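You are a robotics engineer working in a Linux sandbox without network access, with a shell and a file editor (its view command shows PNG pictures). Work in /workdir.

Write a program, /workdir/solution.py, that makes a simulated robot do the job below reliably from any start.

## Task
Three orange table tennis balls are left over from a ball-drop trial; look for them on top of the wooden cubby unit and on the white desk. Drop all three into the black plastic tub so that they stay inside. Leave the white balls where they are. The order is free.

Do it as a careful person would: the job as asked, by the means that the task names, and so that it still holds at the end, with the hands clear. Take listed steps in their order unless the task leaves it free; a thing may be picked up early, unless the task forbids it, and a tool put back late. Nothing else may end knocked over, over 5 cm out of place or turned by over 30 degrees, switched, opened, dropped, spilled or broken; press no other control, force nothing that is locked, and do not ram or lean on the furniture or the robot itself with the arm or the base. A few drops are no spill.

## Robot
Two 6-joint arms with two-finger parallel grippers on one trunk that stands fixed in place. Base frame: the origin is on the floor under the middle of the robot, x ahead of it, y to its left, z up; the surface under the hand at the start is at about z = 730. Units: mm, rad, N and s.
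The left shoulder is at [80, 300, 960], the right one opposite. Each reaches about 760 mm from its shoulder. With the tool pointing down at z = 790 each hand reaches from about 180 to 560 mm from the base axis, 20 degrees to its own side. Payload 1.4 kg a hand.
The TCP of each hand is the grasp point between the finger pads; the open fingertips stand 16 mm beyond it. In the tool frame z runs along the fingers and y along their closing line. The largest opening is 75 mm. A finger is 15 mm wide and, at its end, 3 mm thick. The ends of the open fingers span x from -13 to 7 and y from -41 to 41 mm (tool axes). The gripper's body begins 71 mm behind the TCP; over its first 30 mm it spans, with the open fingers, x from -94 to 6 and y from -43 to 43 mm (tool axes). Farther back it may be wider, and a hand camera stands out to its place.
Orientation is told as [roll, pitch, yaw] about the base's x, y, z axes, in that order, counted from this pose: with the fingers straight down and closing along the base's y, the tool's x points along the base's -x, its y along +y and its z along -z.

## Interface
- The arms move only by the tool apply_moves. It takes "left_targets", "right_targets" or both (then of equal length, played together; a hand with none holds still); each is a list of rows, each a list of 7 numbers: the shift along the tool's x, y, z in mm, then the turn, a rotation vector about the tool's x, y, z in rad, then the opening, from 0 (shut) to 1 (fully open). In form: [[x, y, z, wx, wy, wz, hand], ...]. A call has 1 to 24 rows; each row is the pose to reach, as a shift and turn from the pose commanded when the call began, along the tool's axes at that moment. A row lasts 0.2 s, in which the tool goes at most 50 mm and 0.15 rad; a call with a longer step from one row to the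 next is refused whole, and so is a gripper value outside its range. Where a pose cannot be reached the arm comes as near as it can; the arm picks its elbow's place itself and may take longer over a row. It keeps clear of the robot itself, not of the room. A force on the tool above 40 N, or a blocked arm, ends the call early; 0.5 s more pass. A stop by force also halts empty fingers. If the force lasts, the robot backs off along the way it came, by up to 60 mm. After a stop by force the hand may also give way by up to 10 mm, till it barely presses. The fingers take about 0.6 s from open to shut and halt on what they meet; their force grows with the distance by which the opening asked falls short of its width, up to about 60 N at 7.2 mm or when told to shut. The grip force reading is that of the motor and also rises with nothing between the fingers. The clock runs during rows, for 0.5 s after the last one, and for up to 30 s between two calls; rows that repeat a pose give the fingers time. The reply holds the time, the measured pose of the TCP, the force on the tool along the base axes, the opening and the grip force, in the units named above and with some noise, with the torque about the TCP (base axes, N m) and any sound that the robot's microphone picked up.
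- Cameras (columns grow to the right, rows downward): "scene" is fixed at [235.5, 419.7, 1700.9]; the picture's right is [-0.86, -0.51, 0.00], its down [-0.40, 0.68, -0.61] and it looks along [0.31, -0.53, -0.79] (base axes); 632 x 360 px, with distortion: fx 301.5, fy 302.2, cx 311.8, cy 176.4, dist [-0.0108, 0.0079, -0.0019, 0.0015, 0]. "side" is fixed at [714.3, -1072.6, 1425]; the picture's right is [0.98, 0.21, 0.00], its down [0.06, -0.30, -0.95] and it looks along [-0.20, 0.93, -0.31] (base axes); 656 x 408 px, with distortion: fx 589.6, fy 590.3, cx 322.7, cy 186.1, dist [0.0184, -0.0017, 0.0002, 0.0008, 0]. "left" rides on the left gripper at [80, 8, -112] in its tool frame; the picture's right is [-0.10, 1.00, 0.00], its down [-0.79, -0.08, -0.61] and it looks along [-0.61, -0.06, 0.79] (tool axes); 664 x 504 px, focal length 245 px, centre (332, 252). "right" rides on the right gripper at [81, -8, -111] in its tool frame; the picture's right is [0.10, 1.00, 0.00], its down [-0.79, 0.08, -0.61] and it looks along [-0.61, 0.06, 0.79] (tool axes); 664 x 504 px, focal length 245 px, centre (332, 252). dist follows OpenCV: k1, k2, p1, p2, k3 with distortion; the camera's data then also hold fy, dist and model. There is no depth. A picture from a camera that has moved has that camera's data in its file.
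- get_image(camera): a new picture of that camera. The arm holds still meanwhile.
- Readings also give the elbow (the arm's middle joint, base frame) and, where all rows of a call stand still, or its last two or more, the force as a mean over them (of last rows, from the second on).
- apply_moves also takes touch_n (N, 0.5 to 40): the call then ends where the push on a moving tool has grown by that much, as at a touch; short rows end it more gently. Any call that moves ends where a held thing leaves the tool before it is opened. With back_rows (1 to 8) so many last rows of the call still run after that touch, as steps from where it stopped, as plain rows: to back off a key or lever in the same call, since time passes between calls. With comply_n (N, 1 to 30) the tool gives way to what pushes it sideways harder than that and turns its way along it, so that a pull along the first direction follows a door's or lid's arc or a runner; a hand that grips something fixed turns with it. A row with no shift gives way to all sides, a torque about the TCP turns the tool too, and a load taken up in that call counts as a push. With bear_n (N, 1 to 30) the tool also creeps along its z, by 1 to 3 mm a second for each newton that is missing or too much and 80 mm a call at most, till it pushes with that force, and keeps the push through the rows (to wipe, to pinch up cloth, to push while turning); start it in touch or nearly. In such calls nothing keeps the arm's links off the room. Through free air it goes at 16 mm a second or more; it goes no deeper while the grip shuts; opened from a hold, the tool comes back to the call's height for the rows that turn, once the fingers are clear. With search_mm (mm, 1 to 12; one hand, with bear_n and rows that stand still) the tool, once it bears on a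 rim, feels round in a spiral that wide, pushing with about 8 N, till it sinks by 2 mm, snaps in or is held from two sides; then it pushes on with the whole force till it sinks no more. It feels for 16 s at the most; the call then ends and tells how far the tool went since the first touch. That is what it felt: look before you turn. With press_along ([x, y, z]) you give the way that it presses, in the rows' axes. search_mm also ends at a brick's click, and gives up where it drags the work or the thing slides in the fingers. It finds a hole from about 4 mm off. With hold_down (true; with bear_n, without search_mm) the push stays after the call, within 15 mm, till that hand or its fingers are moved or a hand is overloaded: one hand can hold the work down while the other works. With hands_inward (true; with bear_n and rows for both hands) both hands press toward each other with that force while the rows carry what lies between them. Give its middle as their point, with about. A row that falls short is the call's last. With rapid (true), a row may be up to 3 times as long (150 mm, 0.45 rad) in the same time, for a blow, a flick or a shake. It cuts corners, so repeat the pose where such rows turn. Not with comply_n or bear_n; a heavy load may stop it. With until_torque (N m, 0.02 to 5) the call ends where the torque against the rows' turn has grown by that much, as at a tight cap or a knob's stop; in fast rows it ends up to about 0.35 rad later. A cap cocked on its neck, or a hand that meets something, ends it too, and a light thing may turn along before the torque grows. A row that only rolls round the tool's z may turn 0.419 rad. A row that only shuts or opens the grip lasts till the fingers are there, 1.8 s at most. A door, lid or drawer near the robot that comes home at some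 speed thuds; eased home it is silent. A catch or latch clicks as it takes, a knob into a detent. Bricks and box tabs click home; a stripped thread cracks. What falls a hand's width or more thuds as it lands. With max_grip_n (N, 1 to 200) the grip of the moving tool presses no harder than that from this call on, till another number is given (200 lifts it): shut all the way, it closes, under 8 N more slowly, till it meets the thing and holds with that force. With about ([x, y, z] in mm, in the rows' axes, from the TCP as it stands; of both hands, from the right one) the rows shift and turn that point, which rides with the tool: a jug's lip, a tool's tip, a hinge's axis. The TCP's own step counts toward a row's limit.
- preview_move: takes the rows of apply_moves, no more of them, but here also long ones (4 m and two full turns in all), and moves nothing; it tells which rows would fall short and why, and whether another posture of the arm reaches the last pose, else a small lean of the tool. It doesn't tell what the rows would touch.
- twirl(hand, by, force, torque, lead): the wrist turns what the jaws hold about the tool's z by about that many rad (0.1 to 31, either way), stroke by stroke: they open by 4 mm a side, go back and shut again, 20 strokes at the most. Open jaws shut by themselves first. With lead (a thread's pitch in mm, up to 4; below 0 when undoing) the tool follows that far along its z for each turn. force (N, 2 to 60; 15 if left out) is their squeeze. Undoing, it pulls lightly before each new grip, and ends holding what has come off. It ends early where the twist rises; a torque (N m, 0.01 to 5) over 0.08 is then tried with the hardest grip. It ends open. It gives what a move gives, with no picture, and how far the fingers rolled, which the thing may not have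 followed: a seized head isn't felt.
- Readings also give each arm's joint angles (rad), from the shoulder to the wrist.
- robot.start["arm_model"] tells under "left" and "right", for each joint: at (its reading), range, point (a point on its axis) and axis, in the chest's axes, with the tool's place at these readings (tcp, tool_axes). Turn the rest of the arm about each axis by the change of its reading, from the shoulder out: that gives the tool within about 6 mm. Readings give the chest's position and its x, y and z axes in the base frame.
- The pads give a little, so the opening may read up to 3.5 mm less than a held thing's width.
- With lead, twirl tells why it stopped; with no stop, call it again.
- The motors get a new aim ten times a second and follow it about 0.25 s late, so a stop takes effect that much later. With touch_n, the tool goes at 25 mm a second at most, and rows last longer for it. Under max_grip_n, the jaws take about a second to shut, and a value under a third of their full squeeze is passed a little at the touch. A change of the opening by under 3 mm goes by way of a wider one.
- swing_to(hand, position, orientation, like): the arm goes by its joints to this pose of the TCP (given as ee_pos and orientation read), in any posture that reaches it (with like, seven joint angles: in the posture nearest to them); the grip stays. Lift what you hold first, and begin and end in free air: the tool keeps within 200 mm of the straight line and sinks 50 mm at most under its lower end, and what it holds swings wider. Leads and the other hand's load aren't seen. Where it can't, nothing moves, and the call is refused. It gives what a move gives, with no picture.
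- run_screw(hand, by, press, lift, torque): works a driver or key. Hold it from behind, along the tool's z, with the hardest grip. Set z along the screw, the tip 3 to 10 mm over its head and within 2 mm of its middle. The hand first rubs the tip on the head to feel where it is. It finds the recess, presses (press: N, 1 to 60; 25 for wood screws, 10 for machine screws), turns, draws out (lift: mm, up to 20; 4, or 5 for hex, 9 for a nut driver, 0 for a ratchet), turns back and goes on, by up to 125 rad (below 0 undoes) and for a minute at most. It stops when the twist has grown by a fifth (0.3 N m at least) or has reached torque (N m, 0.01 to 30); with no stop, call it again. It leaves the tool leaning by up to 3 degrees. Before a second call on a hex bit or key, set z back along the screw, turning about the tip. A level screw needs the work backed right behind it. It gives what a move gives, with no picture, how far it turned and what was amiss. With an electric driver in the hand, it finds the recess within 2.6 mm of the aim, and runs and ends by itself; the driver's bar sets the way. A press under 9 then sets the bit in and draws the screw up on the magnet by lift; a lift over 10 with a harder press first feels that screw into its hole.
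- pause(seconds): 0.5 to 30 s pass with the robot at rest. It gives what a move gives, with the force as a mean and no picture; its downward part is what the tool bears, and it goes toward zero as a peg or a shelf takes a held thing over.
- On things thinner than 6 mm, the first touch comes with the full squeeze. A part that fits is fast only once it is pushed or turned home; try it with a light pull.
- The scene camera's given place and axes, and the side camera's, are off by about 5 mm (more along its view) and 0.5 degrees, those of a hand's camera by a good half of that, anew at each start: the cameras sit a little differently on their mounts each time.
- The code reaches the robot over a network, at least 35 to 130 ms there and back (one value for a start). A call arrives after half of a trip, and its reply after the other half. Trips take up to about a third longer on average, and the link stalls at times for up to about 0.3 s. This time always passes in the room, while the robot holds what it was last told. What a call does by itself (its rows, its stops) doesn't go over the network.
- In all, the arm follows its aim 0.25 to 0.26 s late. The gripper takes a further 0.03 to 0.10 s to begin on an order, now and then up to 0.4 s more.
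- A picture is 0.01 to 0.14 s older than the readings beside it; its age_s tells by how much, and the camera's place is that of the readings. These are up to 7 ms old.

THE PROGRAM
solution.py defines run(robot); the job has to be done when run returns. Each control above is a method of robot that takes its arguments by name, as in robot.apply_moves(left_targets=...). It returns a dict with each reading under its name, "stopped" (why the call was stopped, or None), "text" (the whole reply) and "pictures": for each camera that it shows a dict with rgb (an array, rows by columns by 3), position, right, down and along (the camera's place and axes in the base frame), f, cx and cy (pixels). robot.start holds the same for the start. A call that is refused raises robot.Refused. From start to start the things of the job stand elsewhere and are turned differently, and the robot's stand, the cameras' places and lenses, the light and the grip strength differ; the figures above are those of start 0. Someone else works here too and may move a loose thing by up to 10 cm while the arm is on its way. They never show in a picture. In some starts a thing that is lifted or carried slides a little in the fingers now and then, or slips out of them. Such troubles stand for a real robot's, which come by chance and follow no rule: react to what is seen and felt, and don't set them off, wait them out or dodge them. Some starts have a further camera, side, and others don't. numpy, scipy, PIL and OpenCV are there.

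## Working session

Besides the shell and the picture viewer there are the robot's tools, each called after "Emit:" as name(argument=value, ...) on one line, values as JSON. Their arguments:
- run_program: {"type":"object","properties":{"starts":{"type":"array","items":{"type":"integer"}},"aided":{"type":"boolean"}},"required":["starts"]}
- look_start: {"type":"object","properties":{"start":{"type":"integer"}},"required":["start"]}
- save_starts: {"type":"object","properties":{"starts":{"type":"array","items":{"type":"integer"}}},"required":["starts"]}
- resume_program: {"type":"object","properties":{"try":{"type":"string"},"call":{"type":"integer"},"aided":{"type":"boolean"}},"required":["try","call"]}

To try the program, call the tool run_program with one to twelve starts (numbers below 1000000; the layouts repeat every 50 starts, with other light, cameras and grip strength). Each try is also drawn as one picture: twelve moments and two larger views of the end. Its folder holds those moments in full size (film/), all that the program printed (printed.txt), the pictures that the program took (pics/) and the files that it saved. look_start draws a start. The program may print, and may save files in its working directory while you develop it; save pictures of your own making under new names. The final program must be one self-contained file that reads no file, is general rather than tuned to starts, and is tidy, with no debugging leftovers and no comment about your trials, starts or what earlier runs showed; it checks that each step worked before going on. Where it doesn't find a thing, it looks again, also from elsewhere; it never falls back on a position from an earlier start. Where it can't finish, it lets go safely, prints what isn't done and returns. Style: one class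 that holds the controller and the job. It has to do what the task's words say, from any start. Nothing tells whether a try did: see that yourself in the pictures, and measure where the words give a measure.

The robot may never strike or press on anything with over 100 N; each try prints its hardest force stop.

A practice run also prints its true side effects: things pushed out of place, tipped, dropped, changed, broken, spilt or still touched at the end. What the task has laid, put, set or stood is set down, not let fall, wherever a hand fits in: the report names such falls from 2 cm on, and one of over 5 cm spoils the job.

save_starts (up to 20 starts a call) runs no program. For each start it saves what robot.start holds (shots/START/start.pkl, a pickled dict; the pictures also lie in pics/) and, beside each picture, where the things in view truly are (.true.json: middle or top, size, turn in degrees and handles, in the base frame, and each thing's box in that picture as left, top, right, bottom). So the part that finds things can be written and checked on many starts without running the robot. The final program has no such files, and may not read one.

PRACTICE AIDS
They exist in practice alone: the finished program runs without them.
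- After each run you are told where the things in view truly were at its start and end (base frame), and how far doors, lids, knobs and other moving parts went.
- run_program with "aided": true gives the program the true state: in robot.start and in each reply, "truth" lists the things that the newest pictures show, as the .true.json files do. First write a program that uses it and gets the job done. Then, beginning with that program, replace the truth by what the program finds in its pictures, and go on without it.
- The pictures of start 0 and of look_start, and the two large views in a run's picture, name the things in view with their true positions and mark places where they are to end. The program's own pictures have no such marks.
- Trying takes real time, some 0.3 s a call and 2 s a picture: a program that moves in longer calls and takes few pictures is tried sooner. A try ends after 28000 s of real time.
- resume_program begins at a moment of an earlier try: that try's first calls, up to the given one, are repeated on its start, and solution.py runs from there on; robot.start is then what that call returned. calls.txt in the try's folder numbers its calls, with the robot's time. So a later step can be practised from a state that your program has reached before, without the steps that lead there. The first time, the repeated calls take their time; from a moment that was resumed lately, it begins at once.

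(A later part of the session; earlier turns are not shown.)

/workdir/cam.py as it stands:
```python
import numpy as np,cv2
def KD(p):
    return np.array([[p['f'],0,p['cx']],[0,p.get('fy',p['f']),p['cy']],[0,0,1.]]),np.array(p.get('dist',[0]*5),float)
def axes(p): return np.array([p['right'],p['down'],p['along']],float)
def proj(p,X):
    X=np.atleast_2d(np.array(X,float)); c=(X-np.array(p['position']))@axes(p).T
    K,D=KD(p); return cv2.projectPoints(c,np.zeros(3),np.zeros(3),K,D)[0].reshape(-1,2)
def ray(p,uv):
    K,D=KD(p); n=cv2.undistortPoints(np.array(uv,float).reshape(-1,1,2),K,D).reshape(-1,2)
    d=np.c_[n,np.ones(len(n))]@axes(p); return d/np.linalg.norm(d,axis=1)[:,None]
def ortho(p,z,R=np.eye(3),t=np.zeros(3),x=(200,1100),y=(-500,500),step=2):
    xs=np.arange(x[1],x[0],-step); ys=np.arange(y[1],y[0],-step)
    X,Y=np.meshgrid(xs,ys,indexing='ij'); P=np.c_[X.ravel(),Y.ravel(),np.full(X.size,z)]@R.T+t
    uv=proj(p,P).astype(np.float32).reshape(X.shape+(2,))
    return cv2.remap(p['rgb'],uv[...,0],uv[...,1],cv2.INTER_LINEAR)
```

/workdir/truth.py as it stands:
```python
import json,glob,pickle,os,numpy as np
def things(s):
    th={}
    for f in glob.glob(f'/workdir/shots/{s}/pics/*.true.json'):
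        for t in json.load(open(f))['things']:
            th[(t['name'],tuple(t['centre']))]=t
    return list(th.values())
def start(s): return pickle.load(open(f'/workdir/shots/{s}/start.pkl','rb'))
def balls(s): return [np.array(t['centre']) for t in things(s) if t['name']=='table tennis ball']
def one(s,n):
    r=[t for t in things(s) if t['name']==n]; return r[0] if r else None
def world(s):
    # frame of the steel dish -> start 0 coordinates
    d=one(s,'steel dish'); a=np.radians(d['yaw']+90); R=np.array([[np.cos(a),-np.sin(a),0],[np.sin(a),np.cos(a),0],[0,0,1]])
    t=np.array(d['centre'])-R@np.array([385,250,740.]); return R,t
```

Emit:
run_program(starts=[0], aided=true)

```text
start 0: the program ran to its end; ended at 19 s after 19 calls; force stops 0; side effects: none; picture: runs/003_start0/film.png
truly, at the start (base frame, mm): table tennis ball middle [667.0, 5.0, 1046.0], turned 3.0 degrees; plastic tub middle [638.0, -133.0, 956.0], turned -90.0 degrees; table tennis ball middle [619.0, 113.0, 1046.0], turned 178.0 degrees; table tennis ball middle [474.0, -48.0, 750.0], turned -148.0 degrees; mug middle [350.0, -380.0, 777.0], turned -50.0 degrees; washer middle [369.0, 263.0, 746.0], turned -58.0 degrees; nut middle [385.0, 296.0, 738.0], turned -122.0 degrees; nut middle [388.0, 255.0, 743.0], turned -45.0 degrees; wing nut middle [373.0, 262.0, 741.0], turned -140.0 degrees; nut middle [394.0, 267.0, 738.0], turned 175.0 degrees; bolt middle [379.0, 242.0, 742.0], turned -175.0 degrees; nut middle [419.0, 253.0, 738.0], turned 80.0 degrees; steel dish middle [385.0, 250.0, 740.0], turned -90.0 degrees; washer middle [398.0, 222.0, 746.0], turned 141.0 degrees; nut middle [398.0, 229.0, 742.0], turned -39.0 degrees; washer middle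 [370.0, 230.0, 740.0], turned 161.0 degrees
truly, at the end (base frame, mm): table tennis ball middle [667.0, 5.0, 1046.0], turned 3.0 degrees; plastic tub middle [638.0, -133.0, 956.0], turned -90.0 degrees; table tennis ball middle [619.0, 113.0, 1046.0], turned 178.0 degrees; table tennis ball middle [474.0, -48.0, 750.0], turned -148.0 degrees; mug middle [350.0, -380.0, 777.0], turned -50.0 degrees; ball tube cap middle [580.0, -290.0, 868.0], turned -90.0 degrees; ball tube middle [580.0, -290.0, 797.0], turned -90.0 degrees; sponge middle [520.0, -405.0, 746.0]; wooden riser middle [638.0, -133.0, 809.0], turned -90.0 degrees; wooden cubby unit middle [815.0, 146.0, 878.0], turned -90.0 degrees; dusting brush middle [595.0, -15.0, 846.0], turned -90.0 degrees; glue gun trigger middle [636.0, 53.0, 845.0], slid to -0.0 (shut 0.0, open 7.0); brush pot middle [595.0, -8.0, 798.0], turned -90.0 degrees; glue gun middle [619.0, 58.0, 839.0], turned -18.0 degrees; glue gun power button middle [579.0, 63.0, 779.0], slid to -0.0 (shut 0.0, open 2.0); nut middle [419.0, 253.0, 738.0], turned 80.0 degrees
truly, parts that move: glue gun power button slides from 0 (shut) to 2 (open) mm: -0 at the start, -0 to -0 on the way, -0 at the end; glue gun trigger slides from 0 (shut) to 7 (open) mm: -0 at the start, -0 to -0 on the way, -0 at the end
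[-0.7, 0.0, 0.7]
right_mean force: [-0.26, 0.04, 0.24]
right_moment: [-0.04, 0.02, -0.01]
right_width: 75.3
right_finger_force: 0.0
right_joint angles: [-0.005, 0.468, 0.0, 1.628, 1.038, 1.564, -0.005]
right_elbow: [198.9, -300.9, 1194.7]
left joints allow a turn about the tool's z of: [1.92, -1.92]
chest position: [-0.4, -0.1, 959.9]
chest axes: [[1.0, 0.0, 0.0004], [0.0, 1.0, 0.0001], [-0.0004, -0.0001, 1.0]]
left t 16.6 cmd [ 700  280 1150] err [  2.5  -0.7 -11.8] [-0.1  0.9 -0.1] F [-2.9, 0.3, -2.9] w 75.0 None [] [0.042, 0.548, 0.0, 1.18, -0.052, 1.611, 0.007]
left t 17.6 cmd [ 800  280 1150] err [-61.5  -0.8  10.3] [ -0.1 -10.4   0. ] F [-8.5, 0.4, -3.7] w 75.0 None [] [0.04, 0.915, 0.0, 0.387, 0.436, 1.609, 0.007]
clock: 17.6
left_ee_pos: [738.5, 279.2, 1160.3]
left_orientation: [-0.007, -1.403, 0.007]
left_force: [-8.5, 0.4, -3.7]
left_moment: [-0.02, -0.12, 0.06]
left_width: 75.0
left_finger_force: 0.0
left_joint angles: [0.04, 0.915, 0.0, 0.387, 0.436, 1.609, 0.007]
left_elbow: [290.3, 293.4, 1121.2]
left hand out of reach, approached as far as the arm can: row 2 (row 2: the arm is stretched; short by 9.0 mm and 0.017 rad)
right_ee_pos: [398.6, -300.9, 884.1]
right_orientation: [0.005, -0.007, 0.0]
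right_force: [-0.6, -0.5, 0.2]
right_moment: [-0.01, 0.01, 0.0]
right_width: 75.3
right_finger_force: 0.0
right_joint angles: [-0.005, 0.468, 0.0, 1.628, 1.04, 1.564, -0.005]
right_elbow: [198.9, -300.9, 1194.7]
left joints allow a turn about the tool's z of: [1.92, -1.92]
chest position: [-0.1, -0.0, 959.9]
chest axes: [[1.0, 0.0, 0.0], [0.0, 1.0, 0.0], [0.0, 0.0, 1.0]]
left t 19.0 cmd [ 700  280 1150] err [-55.8   0.4 -24.8] [ 0.1 -7.7 -0.1] F [8.3, 0.5, 3.3] w 75.0 None [] [0.044, 0.337, 0.0, 1.433, 0.016, 1.613, 0.009]
clock: 19.0
left_ee_pos: [644.2, 280.4, 1125.2]
left_orientation: [0.005, -1.356, -0.007]
left_force: [8.3, 0.5, 3.3]
left_moment: [0.0, 0.12, -0.05]
left_width: 75.0
left_finger_force: 0.2
left_joint angles: [0.044, 0.337, 0.0, 1.433, 0.016, 1.613, 0.009]
left_elbow: [166.9, 295.3, 1209.2]
right_ee_pos: [398.6, -300.8, 884.1]
right_orientation: [0.005, -0.007, 0.0]
right_force: [0.2, 0.7, -0.4]
right_moment: [0.02, 0.03, 0.01]
right_width: 75.3
right_finger_force: 0.0
right_joint angles: [-0.005, 0.468, 0.0, 1.628, 1.038, 1.564, -0.005]
right_elbow: [198.9, -300.9, 1194.7]
left joints allow a turn about the tool's z of: [1.92, -1.92]
chest position: [-0.1, -0.0, 959.9]
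chest axes: [[1.0, 0.0, 0.0], [0.0, 1.0, 0.0], [0.0, 0.0, 1.0]]
```

```bash
cd /workdir; d=runs/003_start0; ls $d $d/pics; grep -v '^\(left\|right\|chest\)_\?[a-z]*[ _a-z]*:' $d/printed.txt | cut -c1-330; head -5 $d/calls.txt | cut -c1-300; python3 -c "
import cv2,glob,numpy as np
f=sorted(glob.glob('$d/pics/*.png'))[-4:];print(f)
ims=[]
for x in f:
    c=np.zeros((504,664,3),np.uint8);i=cv2.imread(x);c[:i.shape[0],:i.shape[1]]=i;ims.append(c)
cv2.imwrite('tmp/a.png',np.vstack([np.hstack(ims[:2]),np.hstack(ims[2:])]))"
```

```text
runs/003_start0:
calls.txt
film
film.png
pics
printed.txt
solution.py

runs/003_start0/pics:
000_left.json
000_left.png
000_right.json
000_right.png
000_scene.json
000_scene.png
000_side.json
000_side.png
003_left.json
003_left.png
007_left.json
007_left.png
017_side.json
017_side.png
018_left.json
018_left.png
/workdir/runs/003_start0 ['Refused', 'start']
left t 1.7 cmd [ 350  300 1000] err [ 1.9  0.  -1.3] [-0.1  0.  -0.2] F [4.8, 0.6, 3.8] w 75.0 None [] [0.0, -0.079, 0.0, 1.826, 1.045, 1.569, -0.002]
left t 3.5 cmd [ 430  300 1150] err [-2.6  0.6 -2.2] [0.2 0.2 0. ] F [-2.1, 0.5, -1.8] w 75.0 None [] [0.0, -0.037, 0.0, 1.326, 1.07, 1.573, -0.003]
clock: 3.5
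left joints allow a turn about the tool's z of: [2.094, -2.094]
dict_keys(['stopped', 'text', 'taken', 'truth', 'pictures']) taken
left t 5.3 cmd [ 600  280 1150] err [-4.3  1.9 -4.9] [ 0.2  1.2 -0.1] F [-6.8, 1.8, -4.7] w 75.0 None [] [0.045, 0.237, 0.0, 1.349, 0.354, 1.613, 0.012]
left t 6.9 cmd [ 740  280 1130] err [-2.4 -0.2  1.8] [-0.1  0.1 -0.1] F [-13.6, 0.1, -4.3] w 75.0 None [] [0.038, 0.714, 0.0, 0.949, -0.003, 1.609, 0.005]
left t 8.2 cmd [ 740  280 1120] err [-0.8 -1.5  6.6] [-0.2 -0.6 -0.1] F [2.0, 0.5, 1.7] w 75.0 None [] [0.04, 0.714, 0.0, 0.979, -0.045, 1.609, 0.005]
left t 9.4 cmd [ 740  280 1110] err [ 0.4 -1.1 12. ] [-0.2 -1.4  0. ] F [5.9, 0.4, 5.2] w 75.0 None [] [0.04, 0.71, 0.0, 1.016, -0.093, 1.609, 0.005]
left t 10.5 cmd [ 740  280 1100] err [-0.5 -1.3 24.8] [-0.3 -2.7 -0.1] F [5.8, -0.1, 6.4] w 75.0 None [] [0.04, 0.698, 0.0, 1.049, -0.138, 1.609, 0.005]
left t 11.7 cmd [ 740  280 1090] err [-1.5 -1.1 37.5] [-0.3 -4.3 -0.1] F [3.2, 0.1, 8.1] w 75.0 None [] [0.04, 0.686, 0.0, 1.086, -0.187, 1.609, 0.005]
left t 12.8 cmd [ 740  280 1080] err [-2.3 -0.9 50.4] [-0.4 -5.8  0. ] F [2.7, -0.3, 9.6] w 75.0 None [] [0.04, 0.675, 0.0, 1.117, -0.236, 1.609, 0.005]
left t 14.0 cmd [ 740  280 1070] err [-3.4 -1.  62.9] [-0.4 -7.2 -0.1] F [0.1, 0.5, 10.5] w 75.0 None [] [0.04, 0.665, 0.0, 1.148, -0.281, 1.609, 0.005]
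left t 15.2 cmd [ 740  280 1060] err [-3.1 -0.8 75.8] [-0.5 -9.  -0.1] F [0.4, -1.3, 12.2] w 75.0 None [] [0.04, 0.661, 0.0, 1.169, -0.33, 1.609, 0.005]
clock: 15.2
left joints allow a turn about the tool's z of: [1.92, -1.92]
left t 16.6 cmd [ 700  280 1150] err [  2.5  -0.7 -11.8] [-0.1  0.9 -0.1] F [-2.9, 0.3, -2.9] w 75.0 None [] [0.042, 0.548, 0.0, 1.18, -0.052, 1.611, 0.007]
left t 17.6 cmd [ 800  280 1150] err [-61.5  -0.8  10.3] [ -0.1 -10.4   0. ] F [-8.5, 0.4, -3.7] w 75.0 None [] [0.04, 0.915, 0.0, 0.387, 0.436, 1.609, 0.007]
clock: 17.6
left hand out of reach, approached as far as the arm can: row 2 (row 2: the arm is stretched; short by 9.0 mm and 0.017 rad)
left joints allow a turn about the tool's z of: [1.92, -1.92]
left t 19.0 cmd [ 700  280 1150] err [-55.8   0.4 -24.8] [ 0.1 -7.7 -0.1] F [8.3, 0.5, 3.3] w 75.0 None [] [0.044, 0.337, 0.0, 1.433, 0.016, 1.613, 0.009]
clock: 19.0
left joints allow a turn about the tool's z of: [1.92, -1.92]
1 1.7 s apply_moves
2 3.5 s apply_moves
3 3.5 s get_image
4 5.3 s apply_moves
5 6.9 s apply_moves
['runs/003_start0/pics/003_left.png', 'runs/003_start0/pics/007_left.png', 'runs/003_start0/pics/017_side.png', 'runs/003_start0/pics/018_left.png']
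```

View /workdir/tmp/a.png

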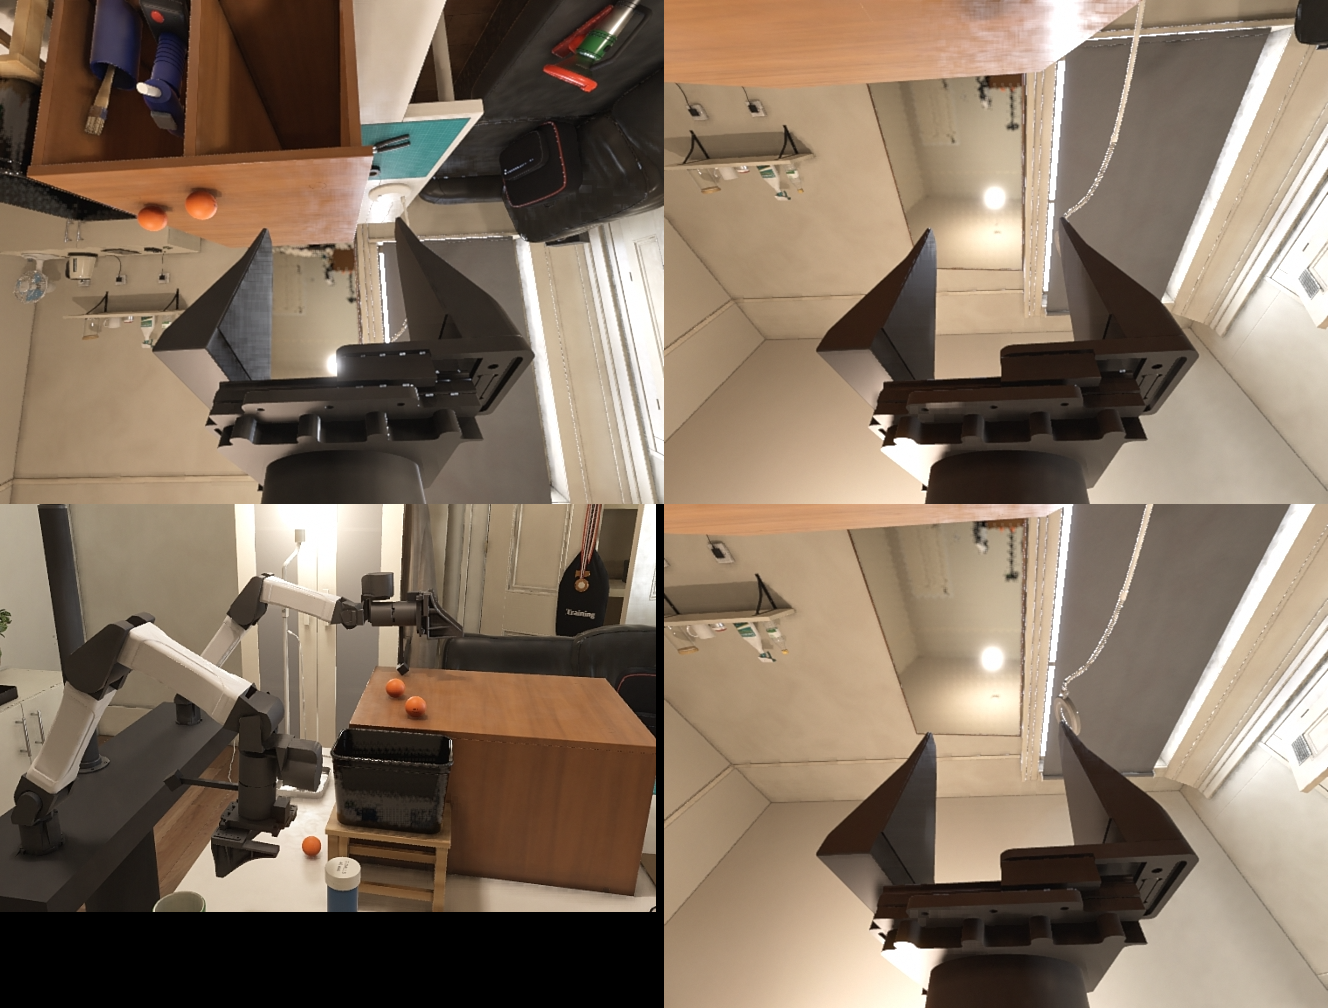

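```bash
cd /workdir; python3 - <<'E'
import cv2,numpy as np
from cam import *; from truth import *
c=dict(position=[80,8,-112],right=[-.1,1,0],down=[-.79,-.08,-.61],along=[-.61,-.06,.79],f=245,cx=332,cy=252)
for uv in [(266,228),(399,217),(154,350),(533,352),(207,347),(271,380),(500,305),(172,325),(205,420),(480,435),(218,382)]:
    d=ray(c,uv)[0]; k=(7-80)/d[0]; print(uv,(np.array(c['position'])+k*d).round(1))
# side view of the hand in tool x-z
from scipy.spatial.transform import Rotation as Rot
ims=[]
for s,h in((25,'right'),(20,'right'),(10,'right'),(17,'right')):
    st=start(s); p=st['pictures']['side']; P=np.array(st[h+'_ee_pos']); R=Rot.from_euler('xyz',st[h+'_orientation']).as_matrix()@np.diag([-1,1,-1.])
    xs=np.arange(120,-140,-.6); zs=np.arange(-290,40,.6); X,Z=np.meshgrid(xs,zs)
    Q=np.c_[X.ravel(),np.full(X.size,-0.),Z.ravel()]@R.T+P; uv=proj(p,Q).astype(np.float32).reshape(X.shape+(2,))
    im=cv2.remap(p['rgb'][:,:,::-1].copy(),uv[...,0],uv[...,1],cv2.INTER_CUBIC); im=(255*(im/255.)**.6).astype(np.uint8)
    for x in range(-100,120,50): cv2.line(im,(int((120-x)/.6),0),(int((120-x)/.6),999),(255,255,0),1); cv2.putText(im,str(x),(int((120-x)/.6),12),0,.4,(0,0,255))
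    for z in range(-250,40,50): cv2.line(im,(0,int((z+290)/.6)),(999,int((z+290)/.6)),(255,255,0),1); cv2.putText(im,str(z),(0,int((z+290)/.6)),0,.4,(0,0,255))
    ims.append(im)
cv2.imwrite('tmp/a.png',np.hstack(ims))
E
```

```text
(266, 228) [  7.  -38.4  10.7]
(399, 217) [ 7.  39.3 10.1]
(154, 350) [  7.  -62.  -65.3]
(533, 352) [  7.   60.4 -73.1]
(207, 347) [  7.  -42.7 -65.3]
(271, 380) [  7.  -17.7 -77.5]
(500, 305) [  7.   60.3 -55.5]
(172, 325) [  7.  -61.  -55.1]
(205, 420) [  7.  -34.  -87.3]
(480, 435) [  7.   36.  -92.6]
(218, 382) [  7.  -34.2 -77.4]
```

View /workdir/tmp/a.png

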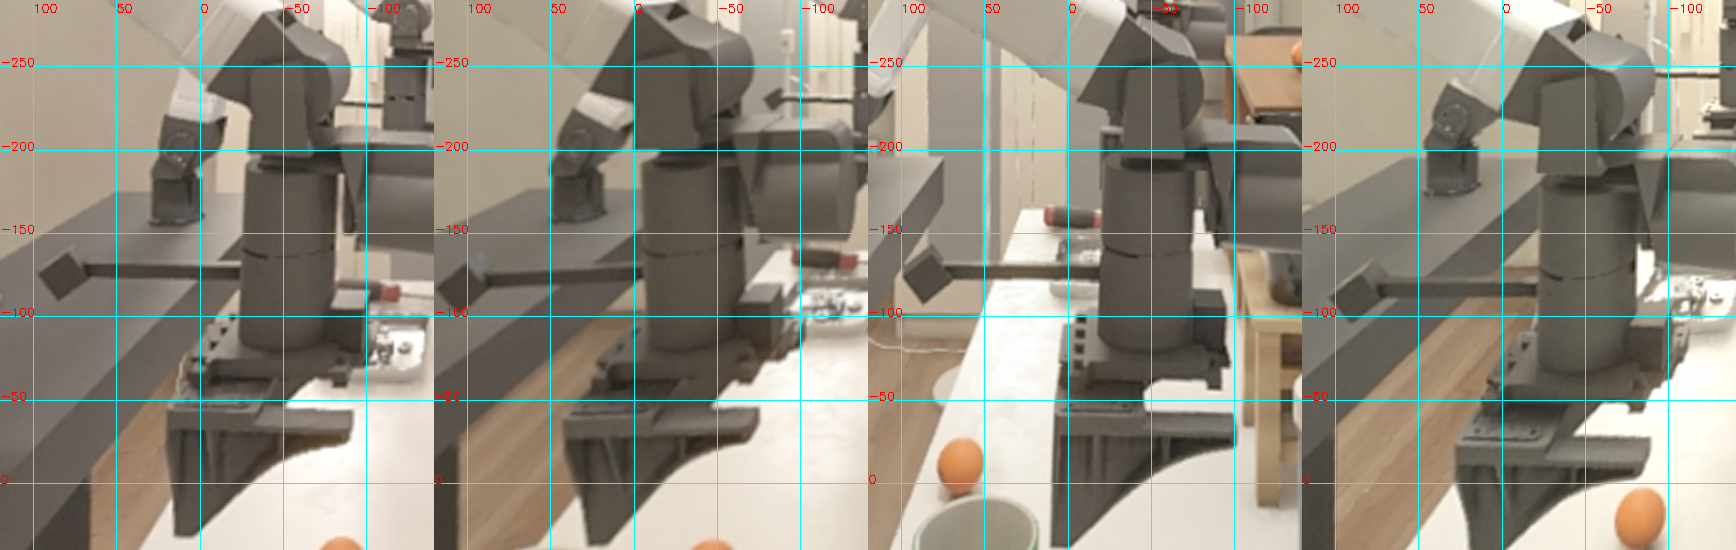

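```bash
cd /workdir; cat > search0.py <<'E'
from truth import *
from scipy.spatial.transform import Rotation as Rot
import itertools,sys
DOWN=np.diag([-1.,1,-1])
def handpts(h,w):
    sg=1 if h=='left' else -1
    r=np.array([-.1*sg,1,0]);d=np.array([-.79,-.08*sg,-.61]);a=np.array([-.61,-.06*sg,.79]); c=np.array([80,8*sg,-112])-12*a
    cam=[c+10*(i*r+j*d+k*a) for i,j,k in itertools.product((-1,0,1),repeat=3)]+[[x,8*sg,-121] for x in(20,40,60)]
    fin=[[x,s*y,z] for s in(-1,1) for x,y,z in[(6,w/2+3,15),(-8,w/2+3,15),(7,w/2+25,-55),(7,w/2+25,-70),(-50,w/2+25,-55),(6,43,-71),(6,43,-101)]]
    return np.array(cam),np.array(fin)
def box(P,lo,hi):
    q=np.maximum(np.array(lo)-P,P-np.array(hi)); return np.linalg.norm(np.maximum(q,0),axis=-1)+np.minimum(q.max(-1),0)
def sdf(P,tub=True):
    d=box(P,[548,-50,600],[1080,350,1026])
    o=box(P,[536,-201,600],[740,-65,1024]); i=box(P,[548,-189,890],[728,-77,2000])
    return np.minimum(d,np.maximum(o,-i) if tub else o)
def best(b,R,t,off,w,tub,rolls):
    out=[]
    for h,y0 in(('left',300),('right',-300)):
        az=np.degrees(np.arctan2(b[1]-y0,b[0]-60))
        G=np.array(list(itertools.product(az+np.arange(-40,41,4),np.arange(20,85,1.),rolls)))
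        M=(Rot.from_euler('z',G[:,0],degrees=True)*Rot.from_euler('y',-G[:,1],degrees=True)*Rot.from_matrix(DOWN)*Rot.from_euler('z',G[:,2],degrees=True)).as_matrix()
        p=b-M@off; W=p+M@np.array([-43.4,0,-166.5]); u=W-[60,y0,0]; u[:,2]=0; u/=np.linalg.norm(u,axis=1)[:,None]
        n=np.cross([0,0,1],u); z=M[:,:,2]; zp=z-(z*n).sum(1)[:,None]*n; zp/=np.linalg.norm(zp,axis=1)[:,None]
        Wp=W-74*zp; D=np.linalg.norm(Wp-(np.array([60,y0,960])+20*u),axis=1)
        cam,fin=handpts(h,w)
        cc=sdf((p[:,None]+np.einsum('nij,kj->nki',M,cam)-t)@R,tub).min(1); cf=sdf((p[:,None]+np.einsum('nij,kj->nki',M,fin)-t)@R,tub).min(1)
        sc=np.where(D<513,np.minimum(cc,cf+3)+.01*(cc.clip(max=20)+cf),-99); k=sc.argmax()
        out.append((sc[k],f"{h[0]} hd{G[k,0]-az:4.0f} t{G[k,1]:.0f} r{G[k,2]:4.0f} cam{cc[k]:4.0f} fin{cf[k]:3.0f}"))
    return max(out)[1]
if __name__=='__main__':
  for s in range(30):
    R,t=world(s)
    for b in balls(s):
        if b[2]<900: continue
        w=R.T@(b-t)
        if w[0]<645: continue
        print(s,w[:2].round(),'|',best(b,R,t,np.array([1,0,7]),54,False,[0]),'|',best(b,R,t,np.array([1,0,7]),54,False,np.arange(-50,51,5)),'|',best(b,R,t,np.array([1,0,7]),54,True,np.arange(-50,51,5)),'|',best(b,R,t,np.array([3,0,11]),50,False,np.arange(-50,51,5)))
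E
python3 search0.py
```

```text
0 [667.   5.] | l hd  28 t73 r   0 cam  16 fin 13 | l hd  28 t73 r   0 cam  16 fin 13 | r hd  32 t84 r   0 cam  23 fin 14 | l hd  28 t73 r   0 cam  20 fin 16
1 [703. -12.] | r hd  -8 t84 r   0 cam  -7 fin 14 | r hd   4 t68 r -40 cam  -1 fin -4 | r hd  24 t84 r   0 cam  26 fin 14 | r hd   8 t67 r -40 cam   5 fin -0
3 [695. -25.] | l hd  36 t74 r   0 cam  -5 fin 13 | l hd -16 t62 r  30 cam   4 fin -1 | r hd   8 t84 r   0 cam  24 fin 14 | l hd  -8 t61 r  30 cam  10 fin  4
3 [676. 126.] | l hd   8 t61 r   0 cam  15 fin 12 | l hd   8 t61 r   0 cam  15 fin 12 | l hd   8 t61 r   0 cam  15 fin 12 | l hd   8 t59 r   0 cam  19 fin 15
4 [683. 125.] | l hd  12 t55 r   0 cam  16 fin 11 | l hd  12 t55 r   0 cam  16 fin 11 | l hd  12 t55 r   0 cam  16 fin 11 | l hd  12 t56 r   0 cam  18 fin 15
6 [649. -19.] | r hd -40 t84 r   0 cam  21 fin 14 | r hd -40 t84 r   0 cam  21 fin 14 | r hd -40 t84 r   0 cam  21 fin 14 | r hd -40 t84 r   0 cam  24 fin 17
11 [670.  32.] | l hd  24 t70 r   0 cam  16 fin 13 | l hd  24 t70 r   0 cam  16 fin 13 | r hd  40 t78 r   0 cam  16 fin 13 | l hd  24 t70 r   0 cam  19 fin 16
12 [686.  41.] | l hd  20 t55 r   0 cam  14 fin 11 | l hd  20 t55 r   0 cam  14 fin 11 | l hd  20 t55 r   0 cam  14 fin 11 | l hd  20 t55 r   0 cam  19 fin 15
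13 [666. 115.] | l hd  20 t74 r   0 cam  16 fin 13 | l hd  20 t74 r   0 cam  16 fin 13 | l hd  20 t74 r   0 cam  16 fin 13 | l hd  20 t74 r   0 cam  20 fin 16
15 [652.   3.] | r hd -32 t84 r   0 cam  19 fin 14 | r hd -32 t84 r   0 cam  19 fin 14 | r hd  28 t84 r   0 cam  25 fin 14 | r hd -40 t84 r   0 cam  21 fin 17
17 [697.  66.] | l hd  20 t67 r   0 cam -10 fin 12 | l hd -16 t63 r  30 cam   1 fin -1 | l hd -16 t63 r  30 cam   1 fin -1 | l hd -16 t62 r  35 cam  11 fin  2
18 [700.  33.] | l hd   4 t54 r   0 cam  15 fin 11 | l hd   4 t54 r   0 cam  15 fin 11 | l hd   4 t54 r   0 cam  15 fin 11 | l hd   8 t54 r   0 cam  19 fin 15
19 [702. -32.] | r hd  -4 t58 r   0 cam   5 fin 12 | r hd  -8 t57 r  25 cam  10 fin  7 | r hd   8 t84 r   0 cam  20 fin 14 | r hd  -8 t57 r  20 cam  13 fin 10
20 [657. -12.] | r hd -32 t81 r   0 cam  18 fin 14 | r hd -32 t81 r   0 cam  18 fin 14 | r hd  28 t84 r   0 cam  27 fin 14 | r hd -32 t82 r   0 cam  20 fin 16
21 [702.  17.] | l hd  16 t54 r   0 cam  15 fin 11 | l hd  16 t54 r   0 cam  15 fin 11 | r hd  28 t84 r   0 cam  15 fin 14 | l hd  16 t54 r   0 cam  19 fin 15
22 [703. -34.] | r hd  -4 t58 r   0 cam   5 fin 12 | r hd  -8 t57 r  30 cam  11 fin  8 | r hd   8 t84 r   0 cam  22 fin 14 | r hd  -8 t57 r  25 cam  15 fin 10
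23 [688.   0.] | r hd -24 t73 r   0 cam  -6 fin 13 | r hd -12 t67 r  30 cam   1 fin -1 | r hd  28 t84 r   0 cam  21 fin 14 | r hd -12 t66 r  35 cam   5 fin  1
25 [656.   8.] | r hd -28 t82 r   0 cam  18 fin 14 | r hd -28 t82 r   0 cam  18 fin 14 | r hd  36 t84 r   0 cam  23 fin 14 | r hd -28 t83 r   0 cam  20 fin 17
25 [682. 146.] | l hd  20 t56 r   0 cam  15 fin 11 | l hd  20 t56 r   0 cam  15 fin 11 | l hd  20 t56 r   0 cam  15 fin 11 | l hd  20 t56 r   0 cam  19 fin 15
26 [685. -11.] | r hd -20 t55 r   0 cam  15 fin 11 | r hd -20 t55 r   0 cam  15 fin 11 | r hd  24 t84 r   0 cam  23 fin 14 | r hd -20 t55 r   0 cam  19 fin 15
26 [676. 158.] | l hd  20 t61 r   0 cam  15 fin 12 | l hd  20 t61 r   0 cam  15 fin 12 | l hd  20 t61 r   0 cam  15 fin 12 | l hd  20 t60 r   0 cam  18 fin 15
27 [690.  17.] | l hd  12 t54 r   0 cam  15 fin 11 | l hd  12 t54 r   0 cam  15 fin 11 | r hd  36 t84 r   0 cam  20 fin 14 | l hd  12 t54 r   0 cam  19 fin 15
28 [675. 169.] | l hd  40 t59 r   0 cam  15 fin 12 | l hd  40 t59 r   0 cam  15 fin 12 | l hd  40 t59 r   0 cam  15 fin 12 | l hd  40 t59 r   0 cam  19 fin 15
29 [694.   6.] | l hd   8 t59 r   0 cam   1 fin 12 | l hd  -8 t58 r  20 cam   8 fin  3 | r hd  32 t84 r   0 cam  23 fin 14 | l hd -12 t58 r  20 cam  12 fin  7
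```

```bash
cd /workdir; cat > base_dev.py <<'E'
import numpy as np, cv2, pickle, time, os
from scipy.spatial.transform import Rotation as Rot
DOWN=np.diag([-1.,1,-1]); rad=np.radians
def pose(r,h): return np.array(r[h+'_ee_pos'],float), Rot.from_euler('xyz',r[h+'_orientation']).as_matrix()@DOWN
def att(head,tilt,roll=0): return Rot.from_euler('z',head).as_matrix()@Rot.from_euler('y',-tilt).as_matrix()@DOWN@Rot.from_euler('z',roll).as_matrix()
Y={'left':300,'right':-300}
def polar(h,r,az,z,tilt,roll=0,dh=0): return np.array([60+r*np.cos(az),Y[h]+r*np.sin(az),z]),att(az+dh,rad(tilt),rad(roll))
class J:
    def __init__(s,robot):
        s.robot=robot; s.r=robot.start; s.cmd={h:pose(s.r,h) for h in('left','right')}; s.g={'left':1.,'right':1.}; s.log=[]
    def moves(s,goals,step=30,hold=0,n=None,**kw):
        D={}
        for h,(p,R) in goals.items():
            p0,R0=s.cmd[h]; D[h]=(R0.T@(np.array(p)-p0),Rot.from_matrix(R0.T@R).as_rotvec())
        n=n or max(1,max(int(np.ceil(max(np.linalg.norm(d)/step,np.linalg.norm(w)/.1))) for d,w in D.values()))
        a={}
        for h,(d,w) in D.items():
            rows=[list(d*k/n)+list(w*k/n)+[s.g[h]] for k in range(1,n+1)]; rows+=rows[-1:]*hold
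            a[h+'_targets']=[[float(x) for x in r] for r in rows]
        s.r=s.robot.apply_moves(**a,**kw)
        for h,(p,R) in goals.items():
            s.cmd[h]=(np.array(p,float),R); q,Q=pose(s.r,h)
            print(h,'t',s.r['clock'],'cmd',np.round(p,1),'err',(q-p).round(1),np.degrees(Rot.from_matrix(Q@R.T).as_rotvec()).round(1),'F',s.r[h+'_force'],'w',s.r[h+'_width'],s.r[h+'_finger_force'],s.r['stopped'],[l for l in s.r['text'].split('\n') if 'reach' in l or 'sound' in l or 'heard' in l])
        return s.r
    def move(s,h,p,R,g=None,**kw):
        if g is not None: s.g[h]=g
        return s.moves({h:(p,R)},**kw)
    def snap(s,tag,*cams):
        for c in cams:
            r=s.robot.get_image(camera=c); s.log.append(dict(tag=tag,cam=c,pic=r['pictures'][c],read={k:v for k,v in s.r.items() if k not in('pictures','text','truth')},truth=r.get('truth')))
        return r
    def save(s): pickle.dump(dict(start=s.robot.start,log=s.log),open('log.pkl','wb'))
E
cat base_dev.py > solution.py; cat >> solution.py <<'E'
def run(robot):
    j=J(robot); S={'left':-1,'right':1}
    j.moves({h:polar(h,225,0,960,10) for h in S})
    j.moves({h:polar(h,200,S[h]*rad(30),1060,15) for h in S},hold=2)
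    j.snap('low','left','right','scene','side')
    j.moves({h:polar(h,310,S[h]*rad(25),1230,50) for h in S},hold=2)
    j.snap('high','left','right','scene','side')
    j.save()
E
```

```text
(no output)
```

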